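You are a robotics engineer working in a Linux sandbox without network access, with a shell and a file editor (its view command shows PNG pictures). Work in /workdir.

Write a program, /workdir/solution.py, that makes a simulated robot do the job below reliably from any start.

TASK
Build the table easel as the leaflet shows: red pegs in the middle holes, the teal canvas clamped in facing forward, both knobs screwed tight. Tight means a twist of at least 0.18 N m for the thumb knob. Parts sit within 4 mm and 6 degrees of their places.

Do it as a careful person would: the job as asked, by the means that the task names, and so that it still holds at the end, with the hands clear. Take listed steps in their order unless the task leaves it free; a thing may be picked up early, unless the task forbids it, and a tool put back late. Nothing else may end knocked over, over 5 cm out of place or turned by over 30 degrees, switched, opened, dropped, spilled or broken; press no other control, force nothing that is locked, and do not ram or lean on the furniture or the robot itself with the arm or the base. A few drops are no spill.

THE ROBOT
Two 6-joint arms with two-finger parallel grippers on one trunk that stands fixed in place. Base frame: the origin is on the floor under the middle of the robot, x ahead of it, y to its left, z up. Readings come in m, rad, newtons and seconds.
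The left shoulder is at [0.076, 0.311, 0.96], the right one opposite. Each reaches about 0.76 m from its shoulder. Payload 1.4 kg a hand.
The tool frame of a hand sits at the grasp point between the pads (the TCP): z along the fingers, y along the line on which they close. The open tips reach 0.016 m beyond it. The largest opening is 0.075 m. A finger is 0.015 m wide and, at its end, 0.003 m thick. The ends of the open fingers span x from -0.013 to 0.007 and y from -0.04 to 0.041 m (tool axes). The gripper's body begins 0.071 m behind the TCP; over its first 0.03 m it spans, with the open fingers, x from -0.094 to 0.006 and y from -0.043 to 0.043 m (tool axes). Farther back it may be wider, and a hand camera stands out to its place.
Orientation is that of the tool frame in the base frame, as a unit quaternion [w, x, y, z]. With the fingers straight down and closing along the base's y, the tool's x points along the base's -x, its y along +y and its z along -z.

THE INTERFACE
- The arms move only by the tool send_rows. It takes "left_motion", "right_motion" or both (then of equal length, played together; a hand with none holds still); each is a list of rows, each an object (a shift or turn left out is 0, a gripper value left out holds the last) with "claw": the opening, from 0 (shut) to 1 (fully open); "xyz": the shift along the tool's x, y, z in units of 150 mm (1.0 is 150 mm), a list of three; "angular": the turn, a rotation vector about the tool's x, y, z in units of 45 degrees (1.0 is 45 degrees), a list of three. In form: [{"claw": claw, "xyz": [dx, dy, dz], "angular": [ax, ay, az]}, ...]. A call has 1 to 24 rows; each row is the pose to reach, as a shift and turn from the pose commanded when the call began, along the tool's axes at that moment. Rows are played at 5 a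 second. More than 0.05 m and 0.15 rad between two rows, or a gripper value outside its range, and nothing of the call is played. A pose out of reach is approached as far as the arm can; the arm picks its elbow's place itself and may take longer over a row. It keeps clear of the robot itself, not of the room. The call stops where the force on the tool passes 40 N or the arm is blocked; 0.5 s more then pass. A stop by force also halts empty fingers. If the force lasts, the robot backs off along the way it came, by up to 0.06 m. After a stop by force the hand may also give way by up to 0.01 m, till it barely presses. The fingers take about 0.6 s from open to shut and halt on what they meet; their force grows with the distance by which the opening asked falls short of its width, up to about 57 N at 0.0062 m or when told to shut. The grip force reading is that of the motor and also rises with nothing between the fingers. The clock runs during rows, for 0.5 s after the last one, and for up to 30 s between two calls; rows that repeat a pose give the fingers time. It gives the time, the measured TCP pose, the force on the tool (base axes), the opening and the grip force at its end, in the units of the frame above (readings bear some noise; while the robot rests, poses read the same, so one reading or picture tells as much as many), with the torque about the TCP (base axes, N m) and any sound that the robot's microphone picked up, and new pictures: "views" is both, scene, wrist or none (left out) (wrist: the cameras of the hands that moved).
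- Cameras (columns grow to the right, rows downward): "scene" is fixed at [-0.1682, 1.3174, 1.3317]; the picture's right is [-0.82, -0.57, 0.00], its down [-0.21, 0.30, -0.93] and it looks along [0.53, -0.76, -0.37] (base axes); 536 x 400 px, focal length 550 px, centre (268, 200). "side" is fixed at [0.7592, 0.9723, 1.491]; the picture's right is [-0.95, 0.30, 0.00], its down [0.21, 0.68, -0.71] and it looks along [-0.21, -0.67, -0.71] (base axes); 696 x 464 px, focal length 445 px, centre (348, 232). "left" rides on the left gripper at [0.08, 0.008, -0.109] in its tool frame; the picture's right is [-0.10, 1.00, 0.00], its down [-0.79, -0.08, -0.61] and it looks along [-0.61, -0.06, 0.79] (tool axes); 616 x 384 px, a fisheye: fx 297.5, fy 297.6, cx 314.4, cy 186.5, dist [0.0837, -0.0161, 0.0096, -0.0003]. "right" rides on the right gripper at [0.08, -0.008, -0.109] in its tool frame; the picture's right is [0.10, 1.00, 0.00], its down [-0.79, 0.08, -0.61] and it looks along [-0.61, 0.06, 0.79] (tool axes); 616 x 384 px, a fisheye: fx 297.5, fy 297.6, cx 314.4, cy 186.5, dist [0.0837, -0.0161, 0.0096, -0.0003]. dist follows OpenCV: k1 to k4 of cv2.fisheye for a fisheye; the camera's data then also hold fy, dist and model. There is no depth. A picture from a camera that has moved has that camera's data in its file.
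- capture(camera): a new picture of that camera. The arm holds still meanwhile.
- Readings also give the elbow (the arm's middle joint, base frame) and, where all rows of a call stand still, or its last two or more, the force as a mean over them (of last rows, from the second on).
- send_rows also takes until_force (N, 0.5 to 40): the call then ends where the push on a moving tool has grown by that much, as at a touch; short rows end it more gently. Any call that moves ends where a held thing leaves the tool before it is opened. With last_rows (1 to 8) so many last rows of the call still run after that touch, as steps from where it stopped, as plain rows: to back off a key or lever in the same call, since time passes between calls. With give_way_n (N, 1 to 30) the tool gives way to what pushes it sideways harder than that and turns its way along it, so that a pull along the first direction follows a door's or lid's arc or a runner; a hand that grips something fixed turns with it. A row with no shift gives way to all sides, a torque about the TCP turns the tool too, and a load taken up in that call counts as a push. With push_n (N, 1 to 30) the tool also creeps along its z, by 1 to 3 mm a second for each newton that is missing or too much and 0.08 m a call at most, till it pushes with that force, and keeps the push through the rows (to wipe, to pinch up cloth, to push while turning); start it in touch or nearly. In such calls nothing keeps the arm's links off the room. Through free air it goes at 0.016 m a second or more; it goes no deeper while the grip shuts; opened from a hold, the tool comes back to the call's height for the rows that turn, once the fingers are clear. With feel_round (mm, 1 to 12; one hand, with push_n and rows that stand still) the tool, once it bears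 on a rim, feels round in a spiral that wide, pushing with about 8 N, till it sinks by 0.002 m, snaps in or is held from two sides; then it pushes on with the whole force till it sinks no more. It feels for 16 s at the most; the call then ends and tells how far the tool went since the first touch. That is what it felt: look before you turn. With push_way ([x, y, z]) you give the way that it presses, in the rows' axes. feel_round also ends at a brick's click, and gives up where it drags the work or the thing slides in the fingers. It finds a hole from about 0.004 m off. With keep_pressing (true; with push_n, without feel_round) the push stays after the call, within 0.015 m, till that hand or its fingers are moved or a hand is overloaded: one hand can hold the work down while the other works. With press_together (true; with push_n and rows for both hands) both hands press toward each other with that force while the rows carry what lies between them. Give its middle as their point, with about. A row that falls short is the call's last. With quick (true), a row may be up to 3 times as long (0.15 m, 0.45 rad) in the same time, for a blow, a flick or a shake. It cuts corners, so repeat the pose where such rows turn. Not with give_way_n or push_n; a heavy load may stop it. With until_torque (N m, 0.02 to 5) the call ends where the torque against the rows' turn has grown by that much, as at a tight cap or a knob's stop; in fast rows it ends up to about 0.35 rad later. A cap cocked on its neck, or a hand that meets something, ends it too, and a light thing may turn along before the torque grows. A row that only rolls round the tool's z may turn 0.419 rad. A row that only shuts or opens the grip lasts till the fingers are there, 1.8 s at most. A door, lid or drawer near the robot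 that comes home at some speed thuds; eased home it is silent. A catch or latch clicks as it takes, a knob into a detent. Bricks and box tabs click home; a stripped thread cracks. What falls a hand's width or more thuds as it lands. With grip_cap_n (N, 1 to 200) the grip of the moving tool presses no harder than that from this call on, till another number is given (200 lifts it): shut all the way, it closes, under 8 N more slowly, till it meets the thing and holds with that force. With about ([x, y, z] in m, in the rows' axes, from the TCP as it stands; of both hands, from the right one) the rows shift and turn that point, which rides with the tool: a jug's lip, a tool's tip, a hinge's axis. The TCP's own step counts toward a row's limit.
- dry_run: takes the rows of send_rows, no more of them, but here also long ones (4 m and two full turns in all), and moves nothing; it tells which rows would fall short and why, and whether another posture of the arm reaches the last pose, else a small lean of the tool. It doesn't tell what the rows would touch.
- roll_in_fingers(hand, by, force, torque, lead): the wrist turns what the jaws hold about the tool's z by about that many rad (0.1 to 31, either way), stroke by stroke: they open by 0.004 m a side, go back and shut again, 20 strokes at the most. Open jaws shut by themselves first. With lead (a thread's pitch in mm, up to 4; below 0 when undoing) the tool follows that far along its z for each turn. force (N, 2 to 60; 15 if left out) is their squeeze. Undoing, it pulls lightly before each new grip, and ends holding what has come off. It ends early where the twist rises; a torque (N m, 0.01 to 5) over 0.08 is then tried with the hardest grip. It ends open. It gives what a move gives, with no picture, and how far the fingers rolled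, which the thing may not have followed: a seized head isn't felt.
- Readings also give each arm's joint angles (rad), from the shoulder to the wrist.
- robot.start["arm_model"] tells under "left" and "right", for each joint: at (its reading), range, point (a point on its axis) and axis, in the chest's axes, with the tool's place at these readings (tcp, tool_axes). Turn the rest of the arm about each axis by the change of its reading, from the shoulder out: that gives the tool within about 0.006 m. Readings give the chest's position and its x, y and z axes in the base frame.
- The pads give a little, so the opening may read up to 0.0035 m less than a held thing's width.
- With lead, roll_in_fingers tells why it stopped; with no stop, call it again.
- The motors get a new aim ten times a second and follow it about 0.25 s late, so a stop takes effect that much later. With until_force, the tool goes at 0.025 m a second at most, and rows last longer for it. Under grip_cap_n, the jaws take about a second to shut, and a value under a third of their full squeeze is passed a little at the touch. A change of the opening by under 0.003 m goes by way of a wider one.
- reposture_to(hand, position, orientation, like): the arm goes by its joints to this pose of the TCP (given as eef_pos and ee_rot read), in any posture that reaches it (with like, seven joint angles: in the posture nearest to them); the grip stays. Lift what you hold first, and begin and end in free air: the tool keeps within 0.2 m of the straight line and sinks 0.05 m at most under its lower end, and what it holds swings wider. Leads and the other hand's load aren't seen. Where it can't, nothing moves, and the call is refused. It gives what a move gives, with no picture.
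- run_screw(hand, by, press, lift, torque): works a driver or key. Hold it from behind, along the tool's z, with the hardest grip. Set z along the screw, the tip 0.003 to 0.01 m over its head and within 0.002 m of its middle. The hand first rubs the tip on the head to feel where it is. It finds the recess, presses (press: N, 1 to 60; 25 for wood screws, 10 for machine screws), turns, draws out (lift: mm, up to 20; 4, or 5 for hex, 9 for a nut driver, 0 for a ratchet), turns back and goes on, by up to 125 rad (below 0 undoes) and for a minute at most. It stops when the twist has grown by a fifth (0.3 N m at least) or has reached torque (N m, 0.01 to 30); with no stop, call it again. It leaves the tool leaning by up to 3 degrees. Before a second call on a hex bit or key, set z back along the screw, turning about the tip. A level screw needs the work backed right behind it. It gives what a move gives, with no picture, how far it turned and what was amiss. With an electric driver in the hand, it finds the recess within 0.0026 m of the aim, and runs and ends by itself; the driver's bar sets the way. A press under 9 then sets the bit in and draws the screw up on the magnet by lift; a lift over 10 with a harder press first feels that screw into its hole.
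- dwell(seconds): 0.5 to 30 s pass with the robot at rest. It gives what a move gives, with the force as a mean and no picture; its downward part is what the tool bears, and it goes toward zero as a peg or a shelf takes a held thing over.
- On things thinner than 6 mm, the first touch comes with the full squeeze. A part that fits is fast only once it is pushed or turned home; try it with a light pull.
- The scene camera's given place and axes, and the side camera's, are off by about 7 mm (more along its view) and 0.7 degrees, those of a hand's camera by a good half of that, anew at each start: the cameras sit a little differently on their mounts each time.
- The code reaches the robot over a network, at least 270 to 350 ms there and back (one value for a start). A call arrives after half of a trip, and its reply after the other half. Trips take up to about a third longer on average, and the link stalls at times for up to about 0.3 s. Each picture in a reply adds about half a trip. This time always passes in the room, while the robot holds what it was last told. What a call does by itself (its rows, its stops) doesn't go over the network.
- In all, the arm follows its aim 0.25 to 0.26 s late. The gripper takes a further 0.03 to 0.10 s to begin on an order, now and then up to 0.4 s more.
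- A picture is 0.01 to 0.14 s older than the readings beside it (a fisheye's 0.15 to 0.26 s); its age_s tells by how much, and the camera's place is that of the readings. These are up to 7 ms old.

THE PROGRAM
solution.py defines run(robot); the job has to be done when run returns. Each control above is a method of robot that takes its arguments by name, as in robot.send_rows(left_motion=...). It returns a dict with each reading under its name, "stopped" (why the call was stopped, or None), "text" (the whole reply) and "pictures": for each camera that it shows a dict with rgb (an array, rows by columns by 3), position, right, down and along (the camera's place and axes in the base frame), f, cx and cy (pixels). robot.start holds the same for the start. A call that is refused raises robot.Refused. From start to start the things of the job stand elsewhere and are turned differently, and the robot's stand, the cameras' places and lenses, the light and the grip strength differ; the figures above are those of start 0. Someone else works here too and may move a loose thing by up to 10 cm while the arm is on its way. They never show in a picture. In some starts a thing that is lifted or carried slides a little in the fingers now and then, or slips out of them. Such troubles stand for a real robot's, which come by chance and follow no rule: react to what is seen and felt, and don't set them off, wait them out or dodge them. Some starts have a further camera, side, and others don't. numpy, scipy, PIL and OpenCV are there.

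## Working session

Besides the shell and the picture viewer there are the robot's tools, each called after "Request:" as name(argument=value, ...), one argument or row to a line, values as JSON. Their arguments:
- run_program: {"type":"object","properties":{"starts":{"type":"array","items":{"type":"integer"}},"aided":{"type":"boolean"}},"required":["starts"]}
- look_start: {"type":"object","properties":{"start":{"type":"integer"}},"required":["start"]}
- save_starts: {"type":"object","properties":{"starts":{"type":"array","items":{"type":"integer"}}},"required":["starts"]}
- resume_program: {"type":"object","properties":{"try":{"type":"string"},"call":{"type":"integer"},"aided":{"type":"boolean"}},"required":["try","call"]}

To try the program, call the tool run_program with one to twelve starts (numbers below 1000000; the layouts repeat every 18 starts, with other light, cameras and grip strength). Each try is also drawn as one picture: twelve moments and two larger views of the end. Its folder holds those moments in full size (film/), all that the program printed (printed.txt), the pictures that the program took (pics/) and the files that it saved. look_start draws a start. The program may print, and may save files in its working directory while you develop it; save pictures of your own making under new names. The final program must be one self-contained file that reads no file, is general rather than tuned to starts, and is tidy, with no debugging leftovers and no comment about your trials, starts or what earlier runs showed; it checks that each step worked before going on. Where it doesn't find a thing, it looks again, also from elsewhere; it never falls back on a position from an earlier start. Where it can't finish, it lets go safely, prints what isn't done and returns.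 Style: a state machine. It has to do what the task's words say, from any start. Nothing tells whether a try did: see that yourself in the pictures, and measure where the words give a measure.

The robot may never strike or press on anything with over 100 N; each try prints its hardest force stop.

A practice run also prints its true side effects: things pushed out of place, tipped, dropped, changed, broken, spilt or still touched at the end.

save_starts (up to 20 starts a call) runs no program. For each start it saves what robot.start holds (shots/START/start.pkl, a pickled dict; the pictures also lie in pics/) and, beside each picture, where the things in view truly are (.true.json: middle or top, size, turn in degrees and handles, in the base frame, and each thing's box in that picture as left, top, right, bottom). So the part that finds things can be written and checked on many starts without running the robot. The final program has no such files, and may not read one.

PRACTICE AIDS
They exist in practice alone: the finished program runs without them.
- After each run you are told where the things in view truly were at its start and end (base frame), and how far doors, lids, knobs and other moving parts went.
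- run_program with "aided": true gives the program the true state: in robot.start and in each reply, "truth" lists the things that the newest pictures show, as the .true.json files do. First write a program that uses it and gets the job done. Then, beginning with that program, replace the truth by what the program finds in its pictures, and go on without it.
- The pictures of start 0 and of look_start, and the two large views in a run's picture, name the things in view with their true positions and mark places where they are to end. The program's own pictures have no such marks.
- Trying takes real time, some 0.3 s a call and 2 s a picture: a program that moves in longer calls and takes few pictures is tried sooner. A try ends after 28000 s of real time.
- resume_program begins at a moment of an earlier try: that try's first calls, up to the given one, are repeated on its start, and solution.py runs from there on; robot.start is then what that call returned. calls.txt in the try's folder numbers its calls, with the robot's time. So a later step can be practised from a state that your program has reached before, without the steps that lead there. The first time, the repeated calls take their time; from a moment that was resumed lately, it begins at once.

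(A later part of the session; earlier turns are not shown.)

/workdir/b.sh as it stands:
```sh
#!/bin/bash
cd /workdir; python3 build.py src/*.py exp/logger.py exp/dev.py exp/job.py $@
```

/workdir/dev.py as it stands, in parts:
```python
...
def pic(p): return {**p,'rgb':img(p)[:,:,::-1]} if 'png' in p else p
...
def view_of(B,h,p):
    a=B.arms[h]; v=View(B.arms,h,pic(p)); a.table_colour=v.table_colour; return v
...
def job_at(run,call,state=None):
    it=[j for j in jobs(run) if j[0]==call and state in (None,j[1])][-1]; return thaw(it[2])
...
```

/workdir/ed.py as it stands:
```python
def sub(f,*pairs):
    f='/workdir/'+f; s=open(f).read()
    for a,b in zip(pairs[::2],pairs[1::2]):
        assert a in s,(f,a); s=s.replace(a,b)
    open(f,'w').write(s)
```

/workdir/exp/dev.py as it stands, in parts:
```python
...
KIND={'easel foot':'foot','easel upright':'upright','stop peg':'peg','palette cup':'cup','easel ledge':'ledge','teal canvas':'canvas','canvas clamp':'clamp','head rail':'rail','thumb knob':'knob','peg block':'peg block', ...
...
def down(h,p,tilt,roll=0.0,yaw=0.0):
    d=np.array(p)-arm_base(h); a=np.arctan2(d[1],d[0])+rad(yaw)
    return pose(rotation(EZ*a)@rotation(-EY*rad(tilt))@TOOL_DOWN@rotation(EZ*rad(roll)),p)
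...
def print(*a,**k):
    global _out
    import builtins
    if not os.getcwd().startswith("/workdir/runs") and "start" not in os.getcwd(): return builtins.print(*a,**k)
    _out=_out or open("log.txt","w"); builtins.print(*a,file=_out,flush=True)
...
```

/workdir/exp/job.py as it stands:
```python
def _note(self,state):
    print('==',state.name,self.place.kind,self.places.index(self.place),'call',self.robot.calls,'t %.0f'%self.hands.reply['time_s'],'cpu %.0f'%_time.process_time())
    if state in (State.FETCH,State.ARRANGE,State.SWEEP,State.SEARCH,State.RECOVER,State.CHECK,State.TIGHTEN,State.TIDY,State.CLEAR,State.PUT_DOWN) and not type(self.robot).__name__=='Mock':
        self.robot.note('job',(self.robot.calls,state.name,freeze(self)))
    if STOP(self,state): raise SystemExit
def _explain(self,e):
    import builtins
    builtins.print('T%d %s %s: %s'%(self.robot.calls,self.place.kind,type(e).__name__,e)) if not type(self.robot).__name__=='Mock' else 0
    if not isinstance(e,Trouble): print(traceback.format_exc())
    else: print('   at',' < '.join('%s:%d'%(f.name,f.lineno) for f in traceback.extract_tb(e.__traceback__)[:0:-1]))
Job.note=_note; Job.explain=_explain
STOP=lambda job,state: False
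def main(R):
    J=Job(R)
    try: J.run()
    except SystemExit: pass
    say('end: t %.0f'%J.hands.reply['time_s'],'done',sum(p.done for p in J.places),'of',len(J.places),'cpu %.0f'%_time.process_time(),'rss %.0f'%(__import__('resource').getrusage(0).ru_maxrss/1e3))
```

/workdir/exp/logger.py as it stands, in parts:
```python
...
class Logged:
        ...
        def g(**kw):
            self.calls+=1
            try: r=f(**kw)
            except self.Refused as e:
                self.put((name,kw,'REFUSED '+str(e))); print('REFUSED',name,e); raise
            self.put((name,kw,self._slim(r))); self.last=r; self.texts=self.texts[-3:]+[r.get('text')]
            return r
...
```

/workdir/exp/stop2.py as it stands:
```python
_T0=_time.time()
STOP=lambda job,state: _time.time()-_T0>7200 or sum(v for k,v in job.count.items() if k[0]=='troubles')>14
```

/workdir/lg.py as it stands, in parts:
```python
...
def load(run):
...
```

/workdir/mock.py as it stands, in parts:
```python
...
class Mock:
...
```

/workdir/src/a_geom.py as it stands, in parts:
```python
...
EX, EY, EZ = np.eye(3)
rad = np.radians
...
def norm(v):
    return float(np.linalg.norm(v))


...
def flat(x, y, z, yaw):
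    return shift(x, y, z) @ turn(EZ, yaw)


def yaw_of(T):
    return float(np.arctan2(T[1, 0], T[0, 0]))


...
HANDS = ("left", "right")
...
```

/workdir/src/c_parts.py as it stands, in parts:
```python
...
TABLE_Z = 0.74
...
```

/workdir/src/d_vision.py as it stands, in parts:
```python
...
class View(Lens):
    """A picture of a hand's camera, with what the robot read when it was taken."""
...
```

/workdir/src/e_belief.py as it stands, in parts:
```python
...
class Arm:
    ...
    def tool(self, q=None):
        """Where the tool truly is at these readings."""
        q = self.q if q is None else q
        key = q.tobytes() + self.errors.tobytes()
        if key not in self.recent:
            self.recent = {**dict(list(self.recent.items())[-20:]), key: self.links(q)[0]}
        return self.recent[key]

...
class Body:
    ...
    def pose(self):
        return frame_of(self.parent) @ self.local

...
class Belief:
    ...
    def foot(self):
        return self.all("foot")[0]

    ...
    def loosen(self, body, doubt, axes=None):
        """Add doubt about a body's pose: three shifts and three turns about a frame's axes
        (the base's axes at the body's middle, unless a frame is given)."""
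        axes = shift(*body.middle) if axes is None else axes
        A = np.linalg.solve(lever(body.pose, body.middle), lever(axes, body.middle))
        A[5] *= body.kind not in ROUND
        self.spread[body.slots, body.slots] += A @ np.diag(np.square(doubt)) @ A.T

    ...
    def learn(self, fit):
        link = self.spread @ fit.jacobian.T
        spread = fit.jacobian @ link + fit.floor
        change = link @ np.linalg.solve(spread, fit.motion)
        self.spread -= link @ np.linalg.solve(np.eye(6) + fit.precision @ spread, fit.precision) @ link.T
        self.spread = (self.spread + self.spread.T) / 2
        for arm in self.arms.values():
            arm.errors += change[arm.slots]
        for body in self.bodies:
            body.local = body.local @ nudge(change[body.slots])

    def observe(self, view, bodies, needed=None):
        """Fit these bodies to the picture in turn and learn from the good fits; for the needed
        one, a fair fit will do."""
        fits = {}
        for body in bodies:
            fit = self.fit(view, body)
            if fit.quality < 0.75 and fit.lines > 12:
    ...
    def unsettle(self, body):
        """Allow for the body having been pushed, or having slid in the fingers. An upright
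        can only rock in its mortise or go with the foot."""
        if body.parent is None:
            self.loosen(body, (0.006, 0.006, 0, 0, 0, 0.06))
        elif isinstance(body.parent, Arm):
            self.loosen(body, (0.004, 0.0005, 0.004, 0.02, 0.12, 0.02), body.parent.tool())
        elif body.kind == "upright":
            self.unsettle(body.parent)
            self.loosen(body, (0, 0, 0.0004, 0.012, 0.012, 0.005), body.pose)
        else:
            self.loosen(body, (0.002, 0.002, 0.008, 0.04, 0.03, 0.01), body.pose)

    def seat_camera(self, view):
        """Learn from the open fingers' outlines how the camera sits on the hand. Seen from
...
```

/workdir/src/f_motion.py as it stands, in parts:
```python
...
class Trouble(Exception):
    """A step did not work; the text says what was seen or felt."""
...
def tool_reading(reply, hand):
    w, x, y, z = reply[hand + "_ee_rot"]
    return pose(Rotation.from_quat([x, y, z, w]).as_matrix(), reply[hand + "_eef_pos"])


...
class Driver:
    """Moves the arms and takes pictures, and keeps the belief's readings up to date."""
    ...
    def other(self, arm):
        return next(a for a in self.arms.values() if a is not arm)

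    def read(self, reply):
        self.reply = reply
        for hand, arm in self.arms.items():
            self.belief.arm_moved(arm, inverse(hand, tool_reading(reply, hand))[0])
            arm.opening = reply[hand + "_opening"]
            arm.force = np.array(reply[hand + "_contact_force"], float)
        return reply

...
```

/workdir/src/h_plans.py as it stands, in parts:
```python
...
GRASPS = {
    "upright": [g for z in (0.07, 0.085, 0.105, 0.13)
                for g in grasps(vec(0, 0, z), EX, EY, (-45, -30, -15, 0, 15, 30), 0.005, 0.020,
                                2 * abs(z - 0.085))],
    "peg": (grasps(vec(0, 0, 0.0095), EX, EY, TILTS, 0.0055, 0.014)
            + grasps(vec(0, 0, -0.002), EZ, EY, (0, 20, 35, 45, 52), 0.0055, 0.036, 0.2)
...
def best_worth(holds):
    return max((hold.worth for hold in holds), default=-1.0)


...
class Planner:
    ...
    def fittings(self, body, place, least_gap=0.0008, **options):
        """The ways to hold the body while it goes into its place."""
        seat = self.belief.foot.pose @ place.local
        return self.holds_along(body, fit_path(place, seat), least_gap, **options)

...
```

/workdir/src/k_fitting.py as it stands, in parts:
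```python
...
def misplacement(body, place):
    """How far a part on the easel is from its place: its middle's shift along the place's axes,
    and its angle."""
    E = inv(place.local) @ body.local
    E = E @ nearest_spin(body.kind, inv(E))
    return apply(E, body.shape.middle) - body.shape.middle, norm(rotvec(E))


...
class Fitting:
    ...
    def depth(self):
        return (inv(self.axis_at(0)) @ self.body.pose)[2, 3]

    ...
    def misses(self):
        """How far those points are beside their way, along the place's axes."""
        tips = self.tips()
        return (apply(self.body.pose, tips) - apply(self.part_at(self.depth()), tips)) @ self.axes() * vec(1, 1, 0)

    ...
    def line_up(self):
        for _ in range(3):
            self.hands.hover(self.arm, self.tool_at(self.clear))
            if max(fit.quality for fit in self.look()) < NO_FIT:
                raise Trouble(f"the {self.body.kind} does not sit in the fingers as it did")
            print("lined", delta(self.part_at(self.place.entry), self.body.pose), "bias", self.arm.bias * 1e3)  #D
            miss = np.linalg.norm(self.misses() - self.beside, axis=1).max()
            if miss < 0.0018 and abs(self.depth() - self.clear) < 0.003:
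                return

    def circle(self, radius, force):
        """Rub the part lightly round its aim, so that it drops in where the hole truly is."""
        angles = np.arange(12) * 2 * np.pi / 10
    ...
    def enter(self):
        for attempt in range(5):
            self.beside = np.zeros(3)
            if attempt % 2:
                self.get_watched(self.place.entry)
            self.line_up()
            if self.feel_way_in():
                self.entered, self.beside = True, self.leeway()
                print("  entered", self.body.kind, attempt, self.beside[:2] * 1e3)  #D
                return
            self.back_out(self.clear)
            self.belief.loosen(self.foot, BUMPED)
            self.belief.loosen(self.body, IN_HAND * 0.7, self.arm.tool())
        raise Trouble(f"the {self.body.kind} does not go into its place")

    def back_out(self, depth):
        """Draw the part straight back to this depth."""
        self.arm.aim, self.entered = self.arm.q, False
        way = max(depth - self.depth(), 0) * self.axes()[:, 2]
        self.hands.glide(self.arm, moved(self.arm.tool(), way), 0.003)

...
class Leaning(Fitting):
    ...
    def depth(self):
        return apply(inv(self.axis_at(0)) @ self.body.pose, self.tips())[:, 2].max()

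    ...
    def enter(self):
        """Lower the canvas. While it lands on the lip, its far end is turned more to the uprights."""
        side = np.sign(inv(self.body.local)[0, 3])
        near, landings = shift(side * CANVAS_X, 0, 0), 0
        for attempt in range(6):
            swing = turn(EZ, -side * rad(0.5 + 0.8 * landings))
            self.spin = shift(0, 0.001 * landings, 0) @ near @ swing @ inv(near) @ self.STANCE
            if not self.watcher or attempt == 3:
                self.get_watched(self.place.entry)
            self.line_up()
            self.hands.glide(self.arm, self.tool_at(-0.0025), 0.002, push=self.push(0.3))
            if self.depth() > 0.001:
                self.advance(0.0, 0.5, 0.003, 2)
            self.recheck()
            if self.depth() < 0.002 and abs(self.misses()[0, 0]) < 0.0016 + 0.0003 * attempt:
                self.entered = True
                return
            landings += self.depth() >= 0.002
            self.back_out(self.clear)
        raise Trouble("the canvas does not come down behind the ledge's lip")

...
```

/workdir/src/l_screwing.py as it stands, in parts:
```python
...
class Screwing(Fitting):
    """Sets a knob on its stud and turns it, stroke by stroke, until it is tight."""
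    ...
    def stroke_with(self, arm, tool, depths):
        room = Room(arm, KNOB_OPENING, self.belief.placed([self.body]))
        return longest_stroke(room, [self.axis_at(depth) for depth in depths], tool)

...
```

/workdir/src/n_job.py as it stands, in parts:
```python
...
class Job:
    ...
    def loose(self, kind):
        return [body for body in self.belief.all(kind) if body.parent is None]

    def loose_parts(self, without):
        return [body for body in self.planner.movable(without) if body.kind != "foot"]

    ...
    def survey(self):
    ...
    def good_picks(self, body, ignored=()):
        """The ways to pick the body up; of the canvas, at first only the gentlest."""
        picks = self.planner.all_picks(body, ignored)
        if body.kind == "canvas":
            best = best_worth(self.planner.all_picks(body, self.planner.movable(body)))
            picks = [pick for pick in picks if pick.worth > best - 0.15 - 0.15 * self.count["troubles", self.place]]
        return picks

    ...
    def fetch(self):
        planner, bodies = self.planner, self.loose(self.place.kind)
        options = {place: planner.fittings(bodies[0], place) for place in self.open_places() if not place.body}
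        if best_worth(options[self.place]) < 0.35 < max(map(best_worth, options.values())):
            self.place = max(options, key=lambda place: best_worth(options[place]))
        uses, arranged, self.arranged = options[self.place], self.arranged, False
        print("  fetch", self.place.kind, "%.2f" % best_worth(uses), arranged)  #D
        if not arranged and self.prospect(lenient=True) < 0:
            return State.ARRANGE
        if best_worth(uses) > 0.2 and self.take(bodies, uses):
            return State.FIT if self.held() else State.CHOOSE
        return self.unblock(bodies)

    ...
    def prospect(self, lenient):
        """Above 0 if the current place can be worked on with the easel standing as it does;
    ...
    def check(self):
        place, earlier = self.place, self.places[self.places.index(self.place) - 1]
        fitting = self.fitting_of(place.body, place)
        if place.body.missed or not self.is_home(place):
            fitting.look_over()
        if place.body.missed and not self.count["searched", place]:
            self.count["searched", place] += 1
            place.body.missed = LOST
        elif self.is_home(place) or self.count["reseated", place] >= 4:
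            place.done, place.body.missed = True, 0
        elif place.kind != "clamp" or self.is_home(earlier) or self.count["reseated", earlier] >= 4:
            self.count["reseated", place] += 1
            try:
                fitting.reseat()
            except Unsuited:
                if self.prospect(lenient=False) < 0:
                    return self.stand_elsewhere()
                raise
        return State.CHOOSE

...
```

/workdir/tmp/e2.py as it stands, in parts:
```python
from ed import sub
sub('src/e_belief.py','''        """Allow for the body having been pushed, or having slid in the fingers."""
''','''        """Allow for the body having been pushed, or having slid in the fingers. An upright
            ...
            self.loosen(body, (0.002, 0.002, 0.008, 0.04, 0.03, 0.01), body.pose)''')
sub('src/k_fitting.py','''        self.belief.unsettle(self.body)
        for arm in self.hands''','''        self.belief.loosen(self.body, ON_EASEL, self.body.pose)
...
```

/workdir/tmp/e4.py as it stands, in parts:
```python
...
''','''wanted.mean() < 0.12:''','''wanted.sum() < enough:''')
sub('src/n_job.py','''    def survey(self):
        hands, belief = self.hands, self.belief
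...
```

```bash
cd /workdir; export OMP_NUM_THREADS=1 OPENBLAS_NUM_THREADS=1; pkill -f dry.py; cat > tmp/k1.py <<'E'
exec(open('dev.py').read())
np.set_printoptions(precision=2,suppress=True,linewidth=200)
J=job_at('runs/022_start126',732,'ARRANGE'); J.views=[]
B=J.belief
print('foot',B.foot.pose[:3,3],np.degrees(yaw_of(B.foot.pose)))
for b in B.bodies:
    if b.parent is B.foot:
        p=[p for p in J.places if p.body is b]
        print(b.kind, misplacement(b,p[0])[0]*1e3 if p else None)
    else: print('  loose',b.kind,b.middle)
body=J.loose('knob')[0]
S=Screwing(J.hands,body,J.place)
def rep():
    print([(a.hand[0],k,round(np.degrees(S.stroke_with(a,g.T,(0.036,0.006,0.0)).length))) for a in J.arms.values() for k,g in enumerate(GRASPS['knob']) if S.stroke_with(a,g.T,(0.036,0.006,0.0)).length>0])
    print('prospect',J.prospect(True),J.prospect(False), best_worth(J.planner.fittings(body,J.place)), best_worth(J.good_picks(body,J.loose_parts(body))))
rep()
for x,y,yaw in((493,165,-71),(508,165,79),(463,165,79)):
    B.foot.local=flat(x/1e3,y/1e3,TABLE_Z,rad(yaw)); rep()
E
PYTHONPATH=$PYTHONPATH:/workdir python3 tmp/k1.py
```

```text
foot [0.54 0.33 0.74] -1.4768558808970478
  loose foot [0.54 0.33 0.77]
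  loose leaflet [0.77 0.49 0.87]
ledge [-0.37 -0.19 -1.3 ]
upright [-0.43  0.1   0.52]
upright [ 0.18 -0.16 -5.08]
clamp [-0.4   1.35 -1.86]
  loose canvas block [ 0.67 -0.02  0.75]
canvas [-0.24 -0.51 -0.93]
rail [-0.22  1.25  0.18]
  loose peg block [ 0.6  -0.18  0.75]
peg [ 1.55 -0.8   1.08]
peg [ 0.4  -0.52 -0.27]
  loose knob [ 0.5  -0.27  0.75]
knob [-0.4  -0.23  1.27]
  loose cup [ 0.41 -0.08  0.75]
  loose cup [ 0.56 -0.    0.75]
[('l', 9, 54), ('l', 11, 66)]
prospect -0.10471975511965947 -0.10471975511965947 0.9734685699397488 0.996915549987126
[('l', 11, 18)]
prospect -0.9424777960769379 -0.9424777960769379 0.8926142128858041 0.996915549987126
[('l', 0, 18), ('l', 1, 18), ('l', 2, 24), ('l', 3, 24), ('l', 4, 24), ('l', 5, 30), ('l', 6, 12), ('l', 7, 24), ('l', 8, 12), ('l', 9, 24), ('l', 10, 12), ('l', 11, 24)]
prospect -0.7330382858376184 -0.7330382858376184 0.934933136237464 0.996915549987126
[('l', 0, 48), ('l', 1, 48), ('l', 2, 36), ('l', 3, 42), ('l', 4, 30), ('l', 5, 30), ('l', 6, 18), ('l', 7, 30), ('l', 8, 18), ('l', 9, 30), ('l', 10, 12), ('l', 11, 24), ('r', 11, 12)]
prospect -0.4188790204786388 -0.4188790204786388 0.9369152467869432 0.996915549987126
```

```bash
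cd /workdir; cat src/c_parts.py; cat tmp/m5.py
```

```text
from b_shapes import *

# ---------------------------------------------------------------- the parts, in metres

TABLE_Z = 0.74
LEAN = rad(12)
POST_X = 0.05
POST_LENGTH, STUD_END, MIDDLE_HOLE = 0.2455, 0.267, 0.070
MORTISE_DEPTH = 0.0378
CUP_X, CANVAS_X = 0.106, 0.076

# The top of the foot's cross bar, with z along the uprights and y to the back.
BAR = shift(0, -0.0132, 0.0548) @ turn(EX, -LEAN)
ON_SIDE = turn(EX, np.pi / 2)
BOTH = (-1, 1)

SHAPES = {
    "foot": Shape(
        [slab(0.028, 0.205, 0, 0.034, x=s * 0.099) for s in BOTH]
        + [slab(0.174, 0.030, 0.007, 0.027, y=0.0776), apply(BAR, slab(0.170, 0.038, -0.044, 0))],
        [(apply(BAR, oblong(0.0204, 0.0144, 0, s * POST_X)), BAR[:3, 2]) for s in BOTH]),
    "upright": Shape(
        [slab(0.020, 0.014, 0, 0.234),
         np.vstack([oblong(0.020, 0.014, 0.234), oblong(0.012, 0.0075, POST_LENGTH)]),
         turned((0.0026, POST_LENGTH), (0.0026, STUD_END - 0.003), (0.0008, STUD_END))],
        [(apply(shift(0, 0, MIDDLE_HOLE + k * 0.02) @ ON_SIDE, circle(0.0033, s * 0.007, sides=12)),
          -s * EY) for s in BOTH for k in (-1, 0, 1)]),
    "peg": Shape([turned((0.007, 0), (0.007, 0.016)),
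                  turned((0.0015, -0.02), (0.0029, -0.016), (0.0029, 0))]),
    "ledge": Shape(
        [slab(0.262, 0.058, 0, 0.014), slab(0.152, 0.005, 0.014, 0.020, y=-0.020)],
        [(oblong(0.0213, 0.015, 0.014, s * POST_X, 0.014), EZ) for s in BOTH]
        + [(circle(0.0165, 0.014, s * CUP_X, -0.001, 32), EZ) for s in BOTH]),
    "canvas": Shape([slab(2 * CANVAS_X, 0.016, 0, 0.102)]),
    "clamp": Shape(
        [slab(0.140, 0.048, 0.004, 0.017), slab(0.140, 0.005, 0, 0.004, y=-0.0215)],
        [(oblong(0.021, 0.015, 0.017, s * POST_X, 0.009), EZ) for s in BOTH]),
    "rail": Shape([slab(0.140, 0.022, 0, 0.012)],
                  [(circle(0.0036, 0.012, s * POST_X, 0, 12), EZ) for s in BOTH]),
    "knob": Shape([turned((0.0078, 0), (0.0078, 0.005)),
                   turned((0.0136, 0.005), (0.0136, 0.0175), (0.009, 0.0193), (0.003, 0.020))]),
    "cup": Shape([turned((0.0135, 0), (0.0157, 0.003), (0.0157, 0.013)),
                  turned((0.019, 0.013), (0.019, 0.028))], plain_above=0.02),
    "peg block": Shape([slab(0.084, 0.032, 0, 0.026)]),
    "canvas block": Shape([slab(0.176, 0.060, 0, 0.026)]),
    "leaflet": Shape([[(s * 0.21, y, z) for s in BOTH
                       for y, z in ((-0.0965, 0), (0.045, 0.265), (0.048, 0.263), (-0.093, 0))]]),
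}
PAINTING = Shape([slab(0.1504, 0.0002, 0.0008, 0.1012, y=-0.008)])

# How each part lies on the table, and the turns about its z axis that leave it the same.
LYING = {kind: np.eye(4) for kind in SHAPES}
LYING.update(upright=shift(0, 0, 0.007) @ ON_SIDE, peg=shift(0, 0, 0.007) @ ON_SIDE)
SYMMETRY = {"upright": 2, "rail": 2, "peg": 24, "knob": 24, "cup": 24}
SPINS = {kind: np.array([turn(EZ, 2 * np.pi * k / SYMMETRY.get(kind, 1))
                         for k in range(SYMMETRY.get(kind, 1))]) for kind in SHAPES}
ROUND = ("peg", "knob", "cup")


class Place:
    """Where a part belongs, in the foot's frame. It goes in along its own -z, and first meets
    the easel at the distance entry from there."""

    def __init__(self, kind, x, y, z, entry, turned_by=np.eye(4)):
        self.kind, self.entry = kind, entry
        self.local = BAR @ shift(x, y, z - MORTISE_DEPTH) @ turned_by
        self.body, self.done = None, False


def leaflet_steps():
    """The places in the leaflet's order, step by step."""
    shelf = MIDDLE_HOLE + 0.021
    return [[Place("upright", s * POST_X, 0, 0, MORTISE_DEPTH) for s in BOTH],
            [Place("peg", s * POST_X, -0.007, MIDDLE_HOLE, 0.020, ON_SIDE) for s in BOTH],
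            [Place("ledge", 0, -0.014, shelf - 0.014, STUD_END - shelf + 0.014)],
            [Place("canvas", 0, -0.016, shelf, 0.006)],
            [Place("clamp", 0, -0.009, shelf + 0.098, STUD_END - shelf - 0.098)],
            [Place("rail", 0, 0, POST_LENGTH, STUD_END - POST_LENGTH)],
            [Place("knob", s * POST_X, 0, POST_LENGTH + 0.012, STUD_END - POST_LENGTH - 0.012)
             for s in BOTH],
            [Place("cup", s * CUP_X, -0.015, shelf - 0.014, 0.014) for s in BOTH]]


# A finger by its cross-sections: level along the tool's z, thickness, back edge.
FINGER_LEVELS = ((0.0154, 0.0024, -0.0067), (-0.0117, 0.0073, -0.0266),
                 (-0.0494, 0.023, -0.084), (-0.063, 0.0231, -0.098))
FINGER_FRONT, FULL_OPENING = 0.006, 0.0749


def finger_shape(side):
    a, b, c, d = (np.array([(x, y, z) for x in (FINGER_FRONT, back) for y in (0, side * thick)])
                  for z, thick, back in FINGER_LEVELS)
    return Shape([np.vstack([a, b]), np.vstack([b, c, d])], crease=np.pi)


FINGERS = {side: finger_shape(side) for side in BOTH}
PALM = Shape([box(-0.094, 0.007, -0.045, 0.045, -0.105, -0.067),
              turned((0.033, -0.20), (0.033, -0.105))[::2] + vec(-0.044, 0, 0)])
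CAMERA = Shape([np.vstack([box(0.076, 0.088, -0.024, 0.024, -0.142, -0.093),
                           box(0.065, 0.103, -0.024, 0.024, -0.128, -0.109)]),
                box(-0.02, 0.07, -0.014, 0.014, -0.132, -0.110)])
TRUNK = Shape([box(-0.12, 0.155, -0.40, 0.40, 0.80, 0.95)])


@functools.cache
def jaws(opening):
    """Both fingers as one shape, at an opening in whole millimetres."""
    return Shape([solid.corners + s * opening / 2000 * EY
                  for s in BOTH for solid in FINGERS[s].solids], crease=np.pi)
exec(open('/workdir/dev.py').read())
for run in sorted(glob.glob('/workdir/runs/022_start*')):
  lg=load(run); calls=[x for x in lg if x[0]!='note']
  last=None; print(run[-3:]); n=0
  for nm,kw,r in lg:
    if nm!='note' or kw['what']!='state': continue
    B=thaw(r[1]); out=[]
    for u in B.all('upright'):
        if u.parent is B.foot:
            E=inv(BAR@shift(np.sign(u.local[0,3])*POST_X,0,-MORTISE_DEPTH))@u.local; out.append(np.r_[E[:3,3]*1e3,np.degrees(rotvec(E))[:2]])
    t=[x['centre'][2] for x in calls[r[0]][2].get('truth',[]) if x['name']=='easel upright']
    s=str([round(o[2]/4) for o in out])
    if s!=last and any(abs(o[2])>2 for o in out) and n<5: print('  ',r[0],*out,t); n+=1
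    last=s
```

```bash
cd /workdir; export OMP_NUM_THREADS=1 OPENBLAS_NUM_THREADS=1; for d in runs/022_start* runs/021_start*; do echo -n "${d: -3} "; grep "misplacement upright" $d/log.txt | awk '{gsub(/[\[\]]/," "); printf "%s ", $5}' | cut -c1-100; echo -n " | "; grep "^released" $d/log.txt | head -2 | grep -o "0\.8[89][0-9]*\]" | tr '\n' ' '; echo; done
```

```text
118  | 
119 -0.1 -0.1 0.1 0.1 -0.4 0.5 -0.4 0.5 
 | 0.888] 0.888] 0.888] 
120 0.5 0.5 0.8 0.8 
 | 0.888] 0.888] 0.888] 
121 0.6 0.6 -0.1 -0.1 -0.3 0.2 
 | 0.888] 0.888] 0.888] 
122 1.4 1.4 0.4 0.4 -0.0 19.9 
 | 0.888] 0.888] 0.888] 
123 0.8 0.8 0.1 0.1 0.0 -0.3 
 | 0.888] 0.888] 0.888] 
124 0.2 0.2 0.1 0.1 0.2 0.2 
 | 0.888] 0.888] 0.888] 
125 0.2 0.2 0.4 0.4 
 | 0.888] 0.888] 0.888] 
126 0.3 0.3 0.7 0.7 -0.0 -5.4 
 | 0.888] 0.888] 0.888] 
127 -0.0 -0.0 -0.2 -0.2 0.1 -0.1 0.1 -0.1 
 | 0.888] 0.888] 0.888] 
128 -0.4 -0.4 0.1 0.1 0.1 26.1 
 | 0.888] 0.888] 0.888] 
129 0.2 0.2 0.5 0.5 0.2 0.4 
 | 0.888] 0.888] 0.888] 
108 0.2 0.2 -0.0 -0.0 
 | 0.888] 0.888] 0.888] 
109 -0.0 -0.0 -0.2 -0.2 -0.2 
 | 0.888] 
110 0.2 0.2 0.2 0.2 
 | 0.888] 0.888] 0.888] 
113 0.4 0.4 -0.3 -0.3 
 | 0.888] 0.888] 0.888] 
115 0.2 0.2 -0.4 -0.4 
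 | 0.888] 0.888] 0.888] 
117 0.9 0.9 0.7 0.7 0.7 0.2 
 | 0.888] 0.888] 0.888] 
```

```bash
cd /workdir; export OMP_NUM_THREADS=1 OPENBLAS_NUM_THREADS=1; cp -r src old/src13; cat > tmp/ed1.py <<'E'
from ed import sub
sub('src/e_belief.py','''        self.spread = (self.spread + self.spread.T) / 2
        for arm in self.arms.values():''','''        self.spread = (self.spread + self.spread.T) / 2
        self.correct(change)

    def learn_seated(self, body, depth):
        """Learn that a body which seemed to be at this depth has gone all the way down."""
        link = self.spread[body.slots.start + 2].copy()
        gain = link / (link[body.slots.start + 2] + 0.0002 ** 2)
        self.spread -= np.outer(gain, link)
        self.correct(-depth * gain)

    def correct(self, change):
        for arm in self.arms.values():''',
'self.loosen(body, (0, 0, 0.0004, 0.012, 0.012, 0.005), body.pose)','self.loosen(body, (0, 0, 0, 0.012, 0.012, 0.005), body.pose)')
sub('src/n_job.py','''            place.done, place.body.missed = True, 0
''','''            place.done, place.body.missed = True, 0
            if place.kind == "upright":
                self.belief.learn_seated(place.body, fitting.depth())
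''')
E
PYTHONPATH=$PYTHONPATH:/workdir python3 tmp/ed1.py; sed -i 's/^rep()$/for u in B.all("upright"):\n    p=[p for p in J.places if p.body is u][0]; u.local=off(u.local,-misplacement(u,p)[0][2])\nrep()/' tmp/k1.py; PYTHONPATH=$PYTHONPATH:/workdir python3 tmp/k1.py | tail -8
```

```text
[('l', 9, 60), ('l', 11, 90)]
prospect 0.746915549987126 0.746915549987126 0.9734685699397488 0.996915549987126
[('l', 9, 18), ('l', 11, 72)]
prospect 0.746915549987126 0.746915549987126 0.8926142128858041 0.996915549987126
[('l', 0, 6), ('l', 1, 6), ('l', 2, 24), ('l', 3, 150), ('l', 4, 24), ('l', 5, 156), ('l', 6, 24), ('l', 7, 156), ('l', 8, 24), ('l', 9, 156), ('l', 10, 18), ('l', 11, 150)]
prospect 0.746915549987126 0.746915549987126 0.934933136237464 0.996915549987126
[('l', 0, 48), ('l', 1, 48), ('l', 2, 30), ('l', 3, 180), ('l', 4, 30), ('l', 5, 168), ('l', 6, 30), ('l', 7, 156), ('l', 8, 24), ('l', 9, 156), ('l', 10, 24), ('l', 11, 150)]
prospect 0.746915549987126 0.746915549987126 0.9369152467869432 0.996915549987126
```

```bash
cd /workdir; cat > tmp/k2.py <<'E'
import re,glob,numpy as np,collections
ST=np.array([4,17,13,13,10,7.])
rows=[]
for f in sorted(glob.glob('runs/02[012]_*/log.txt')):
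    cur=None; seq=[]
    for l in open(f):
        if l.startswith('=='):
            if seq: rows.append((f[5:18],cur,seq,l.split()[1])); seq=[]
            cur=l.split()[2]+':'+l.split()[5]
        if l.startswith('lined'):
            v=[float(x) for x in re.findall(r'-?\d+\.\d',l)]
            seq.append((np.hypot(v[0],v[1]),np.array(v[6:12])))
mx=[]
for r,c,seq,nx in rows:
    b=np.abs([s[1] for s in seq]).max(0)
    if (b/ST).max()>1.6 or len(seq)>5 or nx!='CHOOSE': print(r,c,nx,len(seq),b,' '.join('%.0f'%s[0] for s in seq))
    else: mx.append(b)
print(len(mx),np.percentile(mx,[50,90,99],axis=0))
E
python3 tmp/k2.py
```

```text
021_start115/ canvas:536 CHOOSE 7 [ 1.4  2.1  2.5 16.6  1.3 14.5] 4 2 2 3 2 3 2
021_start117/ upright:159 CHOOSE 8 [2.6 2.7 3.7 3.1 1.  3.1] 2 1 2 2 2 2 1 1
022_start119/ cup:963 CHOOSE 3 [ 1.5 26.3 18.8  5.4  2.6 13.4] 3 5 7
022_start122/ peg:301 RECOVER 9 [1.6 0.9 2.8 3.3 1.9 1.3] 5 2 1 1 3 2 2 0 1
022_start123/ canvas:1109 CHOOSE 7 [ 2.3 20.1  2.2 18.7  2.6  7.3] 2 2 2 3 2 3 1
022_start124/ knob:568 CHOOSE 3 [ 8.8 17.7 26.  15.9  8.3  3. ] 4 3 3
022_start124/ cup:906 RECOVER 15 [15.2 11.   3.6 16.4 26.1  8.3] 2 2 3 4 4 12 11 10 8 17 13 11 12 12 11
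022_start125/ cup:825 RECOVER 15 [21.1 10.9 11.7 13.7 30.2 13.6] 3 7 5 8 8 7 3 3 3 3 3 4 4 7 8
022_start125/ cup:936 RECOVER 13 [12.4 12.3 20.6 20.5  9.   5.9] 1 5 5 5 6 4 4 8 8 8 13 16 16
022_start127/ peg:202 CHOOSE 6 [1.8 5.3 8.  7.5 2.2 0.8] 7 3 2 1 5 2
022_start127/ knob:721 CHOOSE 3 [ 1.9 26.4 31.  20.7  1.5  2.6] 4 3 1
144 [[ 1.1    1.85   2.3    2.75   1.5    1.1  ]
 [ 2.7    4.47   7.34   6.9    3.1    3.47 ]
 [ 4.314 15.123 17.913 15.527  5.356  6.842]]
```

```bash
cd /workdir; cat dry.py; cat mock.py | head -70
```

```text
# dry run of the whole job on true layouts, with a kinematic robot and perfect sight
exec(open('/workdir/sv.py').read().replace('exec(open("/workdir/dev.py").read())',open('/workdir/mock.py').read()))
exec(open('/workdir/exp/job.py').read())
import sys,types
Mock.mock=1
class OK: quality=1.0; lines=50
def look(self,arm,needed=None):
    self.views[arm]=types.SimpleNamespace(q=arm.q)
    if needed: needed.missed=0
    return OK
give=lambda arm,Q,*a: 0*np.array(Q)
Hands.look=look
_close=Hands.close_on
def close_on(self,body,arm,tool,width,skew=0.0):
    self.robot.width=lambda h:width-0.001; _close(self,body,arm,tool,width,skew); self.robot.width=lambda h:0.0
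Hands.close_on=close_on
_tk=Screwing.turn_knob
def turn_knob(self,depth,speed):
    a,_=_tk(self,depth,speed); return (0.1,True) if depth<0.0002 and self.body.parent is self.foot else (a,False)
Screwing.turn_knob=turn_knob
_adv=Screwing.advance
Screwing.advance=lambda self,goal,*a:_adv(self,max(goal,0.004),*a)
def dry(s,until=None):
    global STOP
    st=pickle.load(open('/workdir/shots/0/start.pkl','rb')); R=Mock(st); R.width=lambda h:0.0; J=Job(R); B=J.belief; layout(s,B)
    J.count['surveyed']=1
    Job.survey=lambda s:State.CHOOSE
    for a in J.arms.values(): J.hands.park(a)
    def STOP(j,st):
        if st in (State.FETCH,State.TIDY) and not j.count['saved',j.place,st]:
            j.count['saved',j.place,st]=1; r=j.robot; j.robot=j.hands.robot=None
            open('/workdir/tmp/job%d_%s%d.pkl'%(s,st.name[0],j.places.index(j.place)),'wb').write(freeze((j,r.T,r.open))); j.robot=j.hands.robot=r
        return until(j,st) if until else j.count['troubles',j.place]>4 or j.count['steps',j.place]>45
    try: J.run()
    except SystemExit: pass
    return J
def back(name):
    global STOP
    st=pickle.load(open('/workdir/shots/0/start.pkl','rb')); R=Mock(st); R.width=lambda h:0.0
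    J,R.T,R.open=thaw(open('/workdir/tmp/job%s.pkl'%name,'rb').read()); J.robot=J.hands.robot=R; return J
def go_on(J,until,state=None):
    global STOP
    STOP=until; Job.survey=lambda s:state or State.CHOOSE
    try: J.run()
    except SystemExit: pass
np.set_printoptions(precision=1,suppress=True,linewidth=200,formatter={'float':lambda x:'%6.1f'%x})
def hs(H,n=6): return [(h.arm.hand[0],next((i for G in GRASPS.values() for i,g in enumerate(G) if g is h.grasp),-1),round(float(h.worth),2),round(float(h.gap)*1e3,1),round(np.degrees(h.skew))) for h in H[:n]]
if __name__=='__main__':
    np.set_printoptions(precision=1,suppress=True,linewidth=200,formatter={'float':lambda x:'%6.1f'%x})
    for s in map(int,sys.argv[1:]):
        _p=print; f=open('/workdir/tmp/dry%d.txt'%s,'w'); import builtins
        print=lambda *a,**k: builtins.print(*a,file=f,flush=True)
        t=_time.process_time(); J=dry(s); print=_p
        L=open('/workdir/tmp/dry%d.txt'%s).read().splitlines()
        cnt=lambda w:sum(l.startswith(w) for l in L)
        print(s,'cpu %.0f robot %.0f'%(_time.process_time()-t,J.robot.t),'push',cnt('  push '),'slide',cnt('  slide'),'clear',cnt('  clear'),'take',cnt('  take'),'troubles',cnt('Trouble'),L[-1],flush=True)
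# a kinematic stand-in for the robot: catches crashes of the code, shows planning failures
exec(open("/workdir/dev.py").read())
import time as _time
class Mock:
    class Refused(Exception): pass
    def __init__(s,start):
        s.start=start; s.calls=0; s.T={h:tool_reading(start,h) for h in HANDS}; s.open={h:0.0749 for h in HANDS}; s.t=0; s.last={}; s.texts=['','']; s.width=lambda h:0.02
    def reply(s):
        r={'stopped':None,'text':'','time_s':s.t,'truth':[]}
        for h in HANDS:
            q=Rotation.from_matrix(s.T[h][:3,:3]).as_quat(); r.update({h+'_eef_pos':s.T[h][:3,3],h+'_ee_rot':[q[3],*q[:3]],h+'_opening':s.open[h],h+'_contact_force':[0,0,0],h+'_wrist_torque':[0,0,0]})
        s.last=r; s.calls+=1; return r
    def send_rows(s,**kw):
        h=[k for k in kw if 'motion' in k][0][:-7]; rows=kw[h+'_motion']; last=np.eye(4); assert 0<len(rows)<=24
        for row in rows:
            T=pose(rotation(np.array(row['angular'])*np.pi/4),np.array(row['xyz'])*0.15); d,a=apart(last,T); assert d<0.05 and a<0.15,(d,a); last=T
        s.T[h]=s.T[h]@last; s.t+=0.2*len(rows)+0.9
        if 'claw' in row: s.open[h]=row['claw']*0.0749 if row['claw']>0 else s.width(h)
        return s.reply()
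    def reposture_to(s,hand,position,orientation): return s.reply()
    def roll_in_fingers(s,**k): return s.reply()
    def capture(s,camera): s.t+=0.4; return s.reply()
    def note(s,*a): pass
DROOP=np.zeros(6); WEIGHT={}
_route=Room.route
def route(s,a,b,r,p):
    t=_time.process_time(); w=_route(s,a,b,r,p); t=_time.process_time()-t
    if t>1.0 or w is None: print('   route',w and len(w),'%.1f s'%t,s.gaps([a,b])*1e3)
    return w
Room.route=route
```

```bash
cd /workdir; export OMP_NUM_THREADS=1 OPENBLAS_NUM_THREADS=1; cat > tmp/ed2.py <<'E'
from ed import sub
sub('src/k_fitting.py','''            if miss < 0.0018 and abs(self.depth() - self.clear) < 0.003:
                return
''','''            if miss < 0.0018 and abs(self.depth() - self.clear) < 0.003:
                return
        if miss > 0.0075:
            raise Trouble(f"the {self.body.kind} stays {miss * 1000:.0f} mm beside its way in")
''','''                self.back_out(self.clear)
                raise Trouble(f"the {self.body.kind} meets nothing at its place")''','''                if self.place.body is None or self.body.kind == "peg":
                    self.back_out(self.clear)
                raise Trouble(f"the {self.body.kind} meets nothing at its place")''',
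'''        """Lower the canvas. While it lands on the lip, its far end is turned more to the uprights."""''',
'''        """Lower the canvas. While it lands on the lip, its far end is turned more to the uprights;
        while it lands to one side, it is aimed more to the other."""''',
'''            if self.depth() < 0.002 and abs(self.misses()[0, 0]) < 0.0016 + 0.0003 * attempt:
                self.entered = True
                return
            landings += self.depth() >= 0.002
''','''            aside = self.misses()[0, 0]
            if self.depth() < 0.002 and abs(aside) < 0.0013 + 0.0003 * attempt:
                self.entered = True
                return
            landings += self.depth() >= 0.002
            self.beside = np.clip(self.beside - 0.6 * aside * EX, -0.003, 0.003)
''')
E
PYTHONPATH=$PYTHONPATH:/workdir python3 tmp/ed2.py
cat > tmp/k3.py <<'E'
exec(open('/workdir/mock.py').read()); exec(open('/workdir/exp/job.py').read())
np.set_printoptions(precision=1,suppress=True,linewidth=200,formatter={'float':lambda x:'%6.1f'%x})
_p=print
def print(*a,**k):
    if not str(a[0]).startswith(('   cand','   teal')): _p(*a,**k)
run=sys.argv[1]; L=[x for x in load(run) if x[0]!='note']
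st=dict(L[0][2]); st['pictures']={k:pic(p) for k,p in st['pictures'].items()}
R=Mock(st); J=Job(R); H=J.hands
caps=[];last=st
for name,kw,r in L[1:60]:
    if name=='capture': caps.append((last,kw['camera'],r['pictures'][kw['camera']]))
    elif isinstance(r,dict): last=r
def nextview():
    r,h,p=caps.pop(0); H.read(r)
    for k in HANDS: R.T[k]=tool_reading(r,k); H.arms[k].command=R.T[k]
    return view_of(J.belief,h,p)
views=[View(J.arms,h,st['pictures'][h]) for h in HANDS]
for v in views: J.belief.seat_camera(v)
views+=[nextview() for _ in range(12)]; J.views=views
def picture(self,arm):
    print('extra picture',arm.hand,arm.tool()[:3,3]*1e3); return nextview()
Driver.picture=picture
t=time.time(); print(J.survey(),time.time()-t)
T={}
for name,kw,r in L[:60]:
    if isinstance(r,dict):
        for x in r.get('truth',[]): T[KIND[x['name']],tuple(np.round(x['centre'],2))]=x['centre']
for b in J.belief.bodies: print(b.kind,b.slots.start,'%.1f'%(min(norm((b.middle-np.array(c))[:2]) for (k,_),c in T.items() if k==b.kind)*1e3),end='; ')
E
PYTHONPATH=$PYTHONPATH:/workdir python3 tmp/k3.py runs/022_start118 2>&1 | tail -30 & 
python3 dry.py 10 ; wait
```

```text
State.CHOOSE 31.258495330810547
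foot 72 5.0; leaflet 78 19.4; ledge 84 5.2; upright 90 5.6; upright 96 6.0; clamp 102 5.6; canvas block 108 5.9; canvas 114 5.3; rail 120 7.8; peg block 126 6.1; peg 132 5.6; peg 138 4.4; cup 144 9.5; cup 150 6.5; knob 156 6.0; knob 162 9.2; 10 cpu 87 robot 970 push 0 slide 3 clear 0 take 13 troubles 0 The easel is built.
```

```bash
cd /workdir; export OMP_NUM_THREADS=1 OPENBLAS_NUM_THREADS=1; for d in runs/022_*; do echo $d $(stat -c '%w %y' $d/log.txt | awk '{print substr($2,1,8), substr($5,1,8)}') $(grep -c . $d/calls.txt) $(ls $d/pics | wc -l) $(tail -1 $d/printed.txt); done; cat > tmp/k4.py <<'E'
s=open('/workdir/tmp/k3.py').read().replace("t=time.time(); print(J.survey()","""_ts=take_stock; N=[0]
def take_stock(b,v):
    m=_ts(b,v); N[0]+=1
    if N[0]==1: b.bodies=[x for x in b.bodies if x.kind!='knob'][:-1]; return ['cup']
    return m
t=time.time(); print(J.survey()""")
exec(s)
E
PYTHONPATH=$PYTHONPATH:/workdir python3 tmp/k4.py runs/022_start118 2>&1 | tail -12
```

```text
runs/022_start118 04:40:49 04:50:55 58 52 end: t 194 done 0 of 12 cpu 77 rss 408
runs/022_start119 04:40:09 06:11:08 1001 562 end: t 2670 done 12 of 12 cpu 474 rss 317
runs/022_start120 04:39:37 05:36:23 701 468 end: t 1628 done 7 of 12 cpu 315 rss 339
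runs/022_start121 04:40:48 05:41:56 606 386 end: t 1830 done 5 of 12 cpu 625 rss 299
runs/022_start122 04:40:50 06:03:00 972 682 end: t 2734 done 4 of 12 cpu 675 rss 359
runs/022_start123 04:39:37 06:42:22 1369 800 end: t 3283 done 11 of 12 cpu 474 rss 317
runs/022_start124 04:40:10 06:27:23 1170 654 end: t 2945 done 9 of 12 cpu 436 rss 326
runs/022_start125 04:40:41 06:44:46 1246 690 end: t 3127 done 11 of 12 cpu 540 rss 345
runs/022_start126 04:39:37 06:00:28 883 500 end: t 2439 done 9 of 12 cpu 618 rss 336
runs/022_start127 04:40:10 06:05:25 1069 546 end: t 2538 done 12 of 12 cpu 308 rss 331
runs/022_start128 04:40:12 05:35:14 541 382 end: t 1626 done 4 of 12 cpu 470 rss 331
runs/022_start129 04:39:37 05:30:55 541 396 end: t 1632 done 4 of 12 cpu 456 rss 322
extra picture right [ 436.2   18.3  801.7]
  look r 3 foo 0.84/66 cla 0.88/107
extra picture left [ 463.8  -17.7  808.5]
  look l 5 foo 0.92/150 lea 0.94/46 upr 0.89/118 upr 0.97/85
extra picture left [ 295.9  582.6  926.9]
  look l 6 can 0.74/65 can 0.81/30 rai 0.98/78 peg 0.93/78
extra picture left [ 671.3  278.3  886.6]
  look l 8 foo 0.93/116 lea 0.65/46 upr 0.97/67 upr 0.98/77
extra picture left [ 572.9  -98.2  918.8]
  look l 10 cla 0.96/86
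State.CHOOSE 40.26269459724426
foot 72 5.5; leaflet 78 18.5; ledge 84 5.7; upright 90 6.2; upright 96 6.3; clamp 102 5.8; canvas block 108 6.3; canvas 114 6.3; rail 120 7.5; peg block 126 6.4; peg 132 6.2; peg 138 4.9; cup 144 9.7; cup 150 6.5; knob 156 6.3; knob 162 8.6; 
```

```bash
cd /workdir; pkill -f dry.py; ./b.sh exp/stop2.py; rm -rf old/src13; cp -r src old/src13; df -h /workdir | tail -1
```

```text
built 3728 lines
/dev/vda        252G  8.1G   74G  10% /
```

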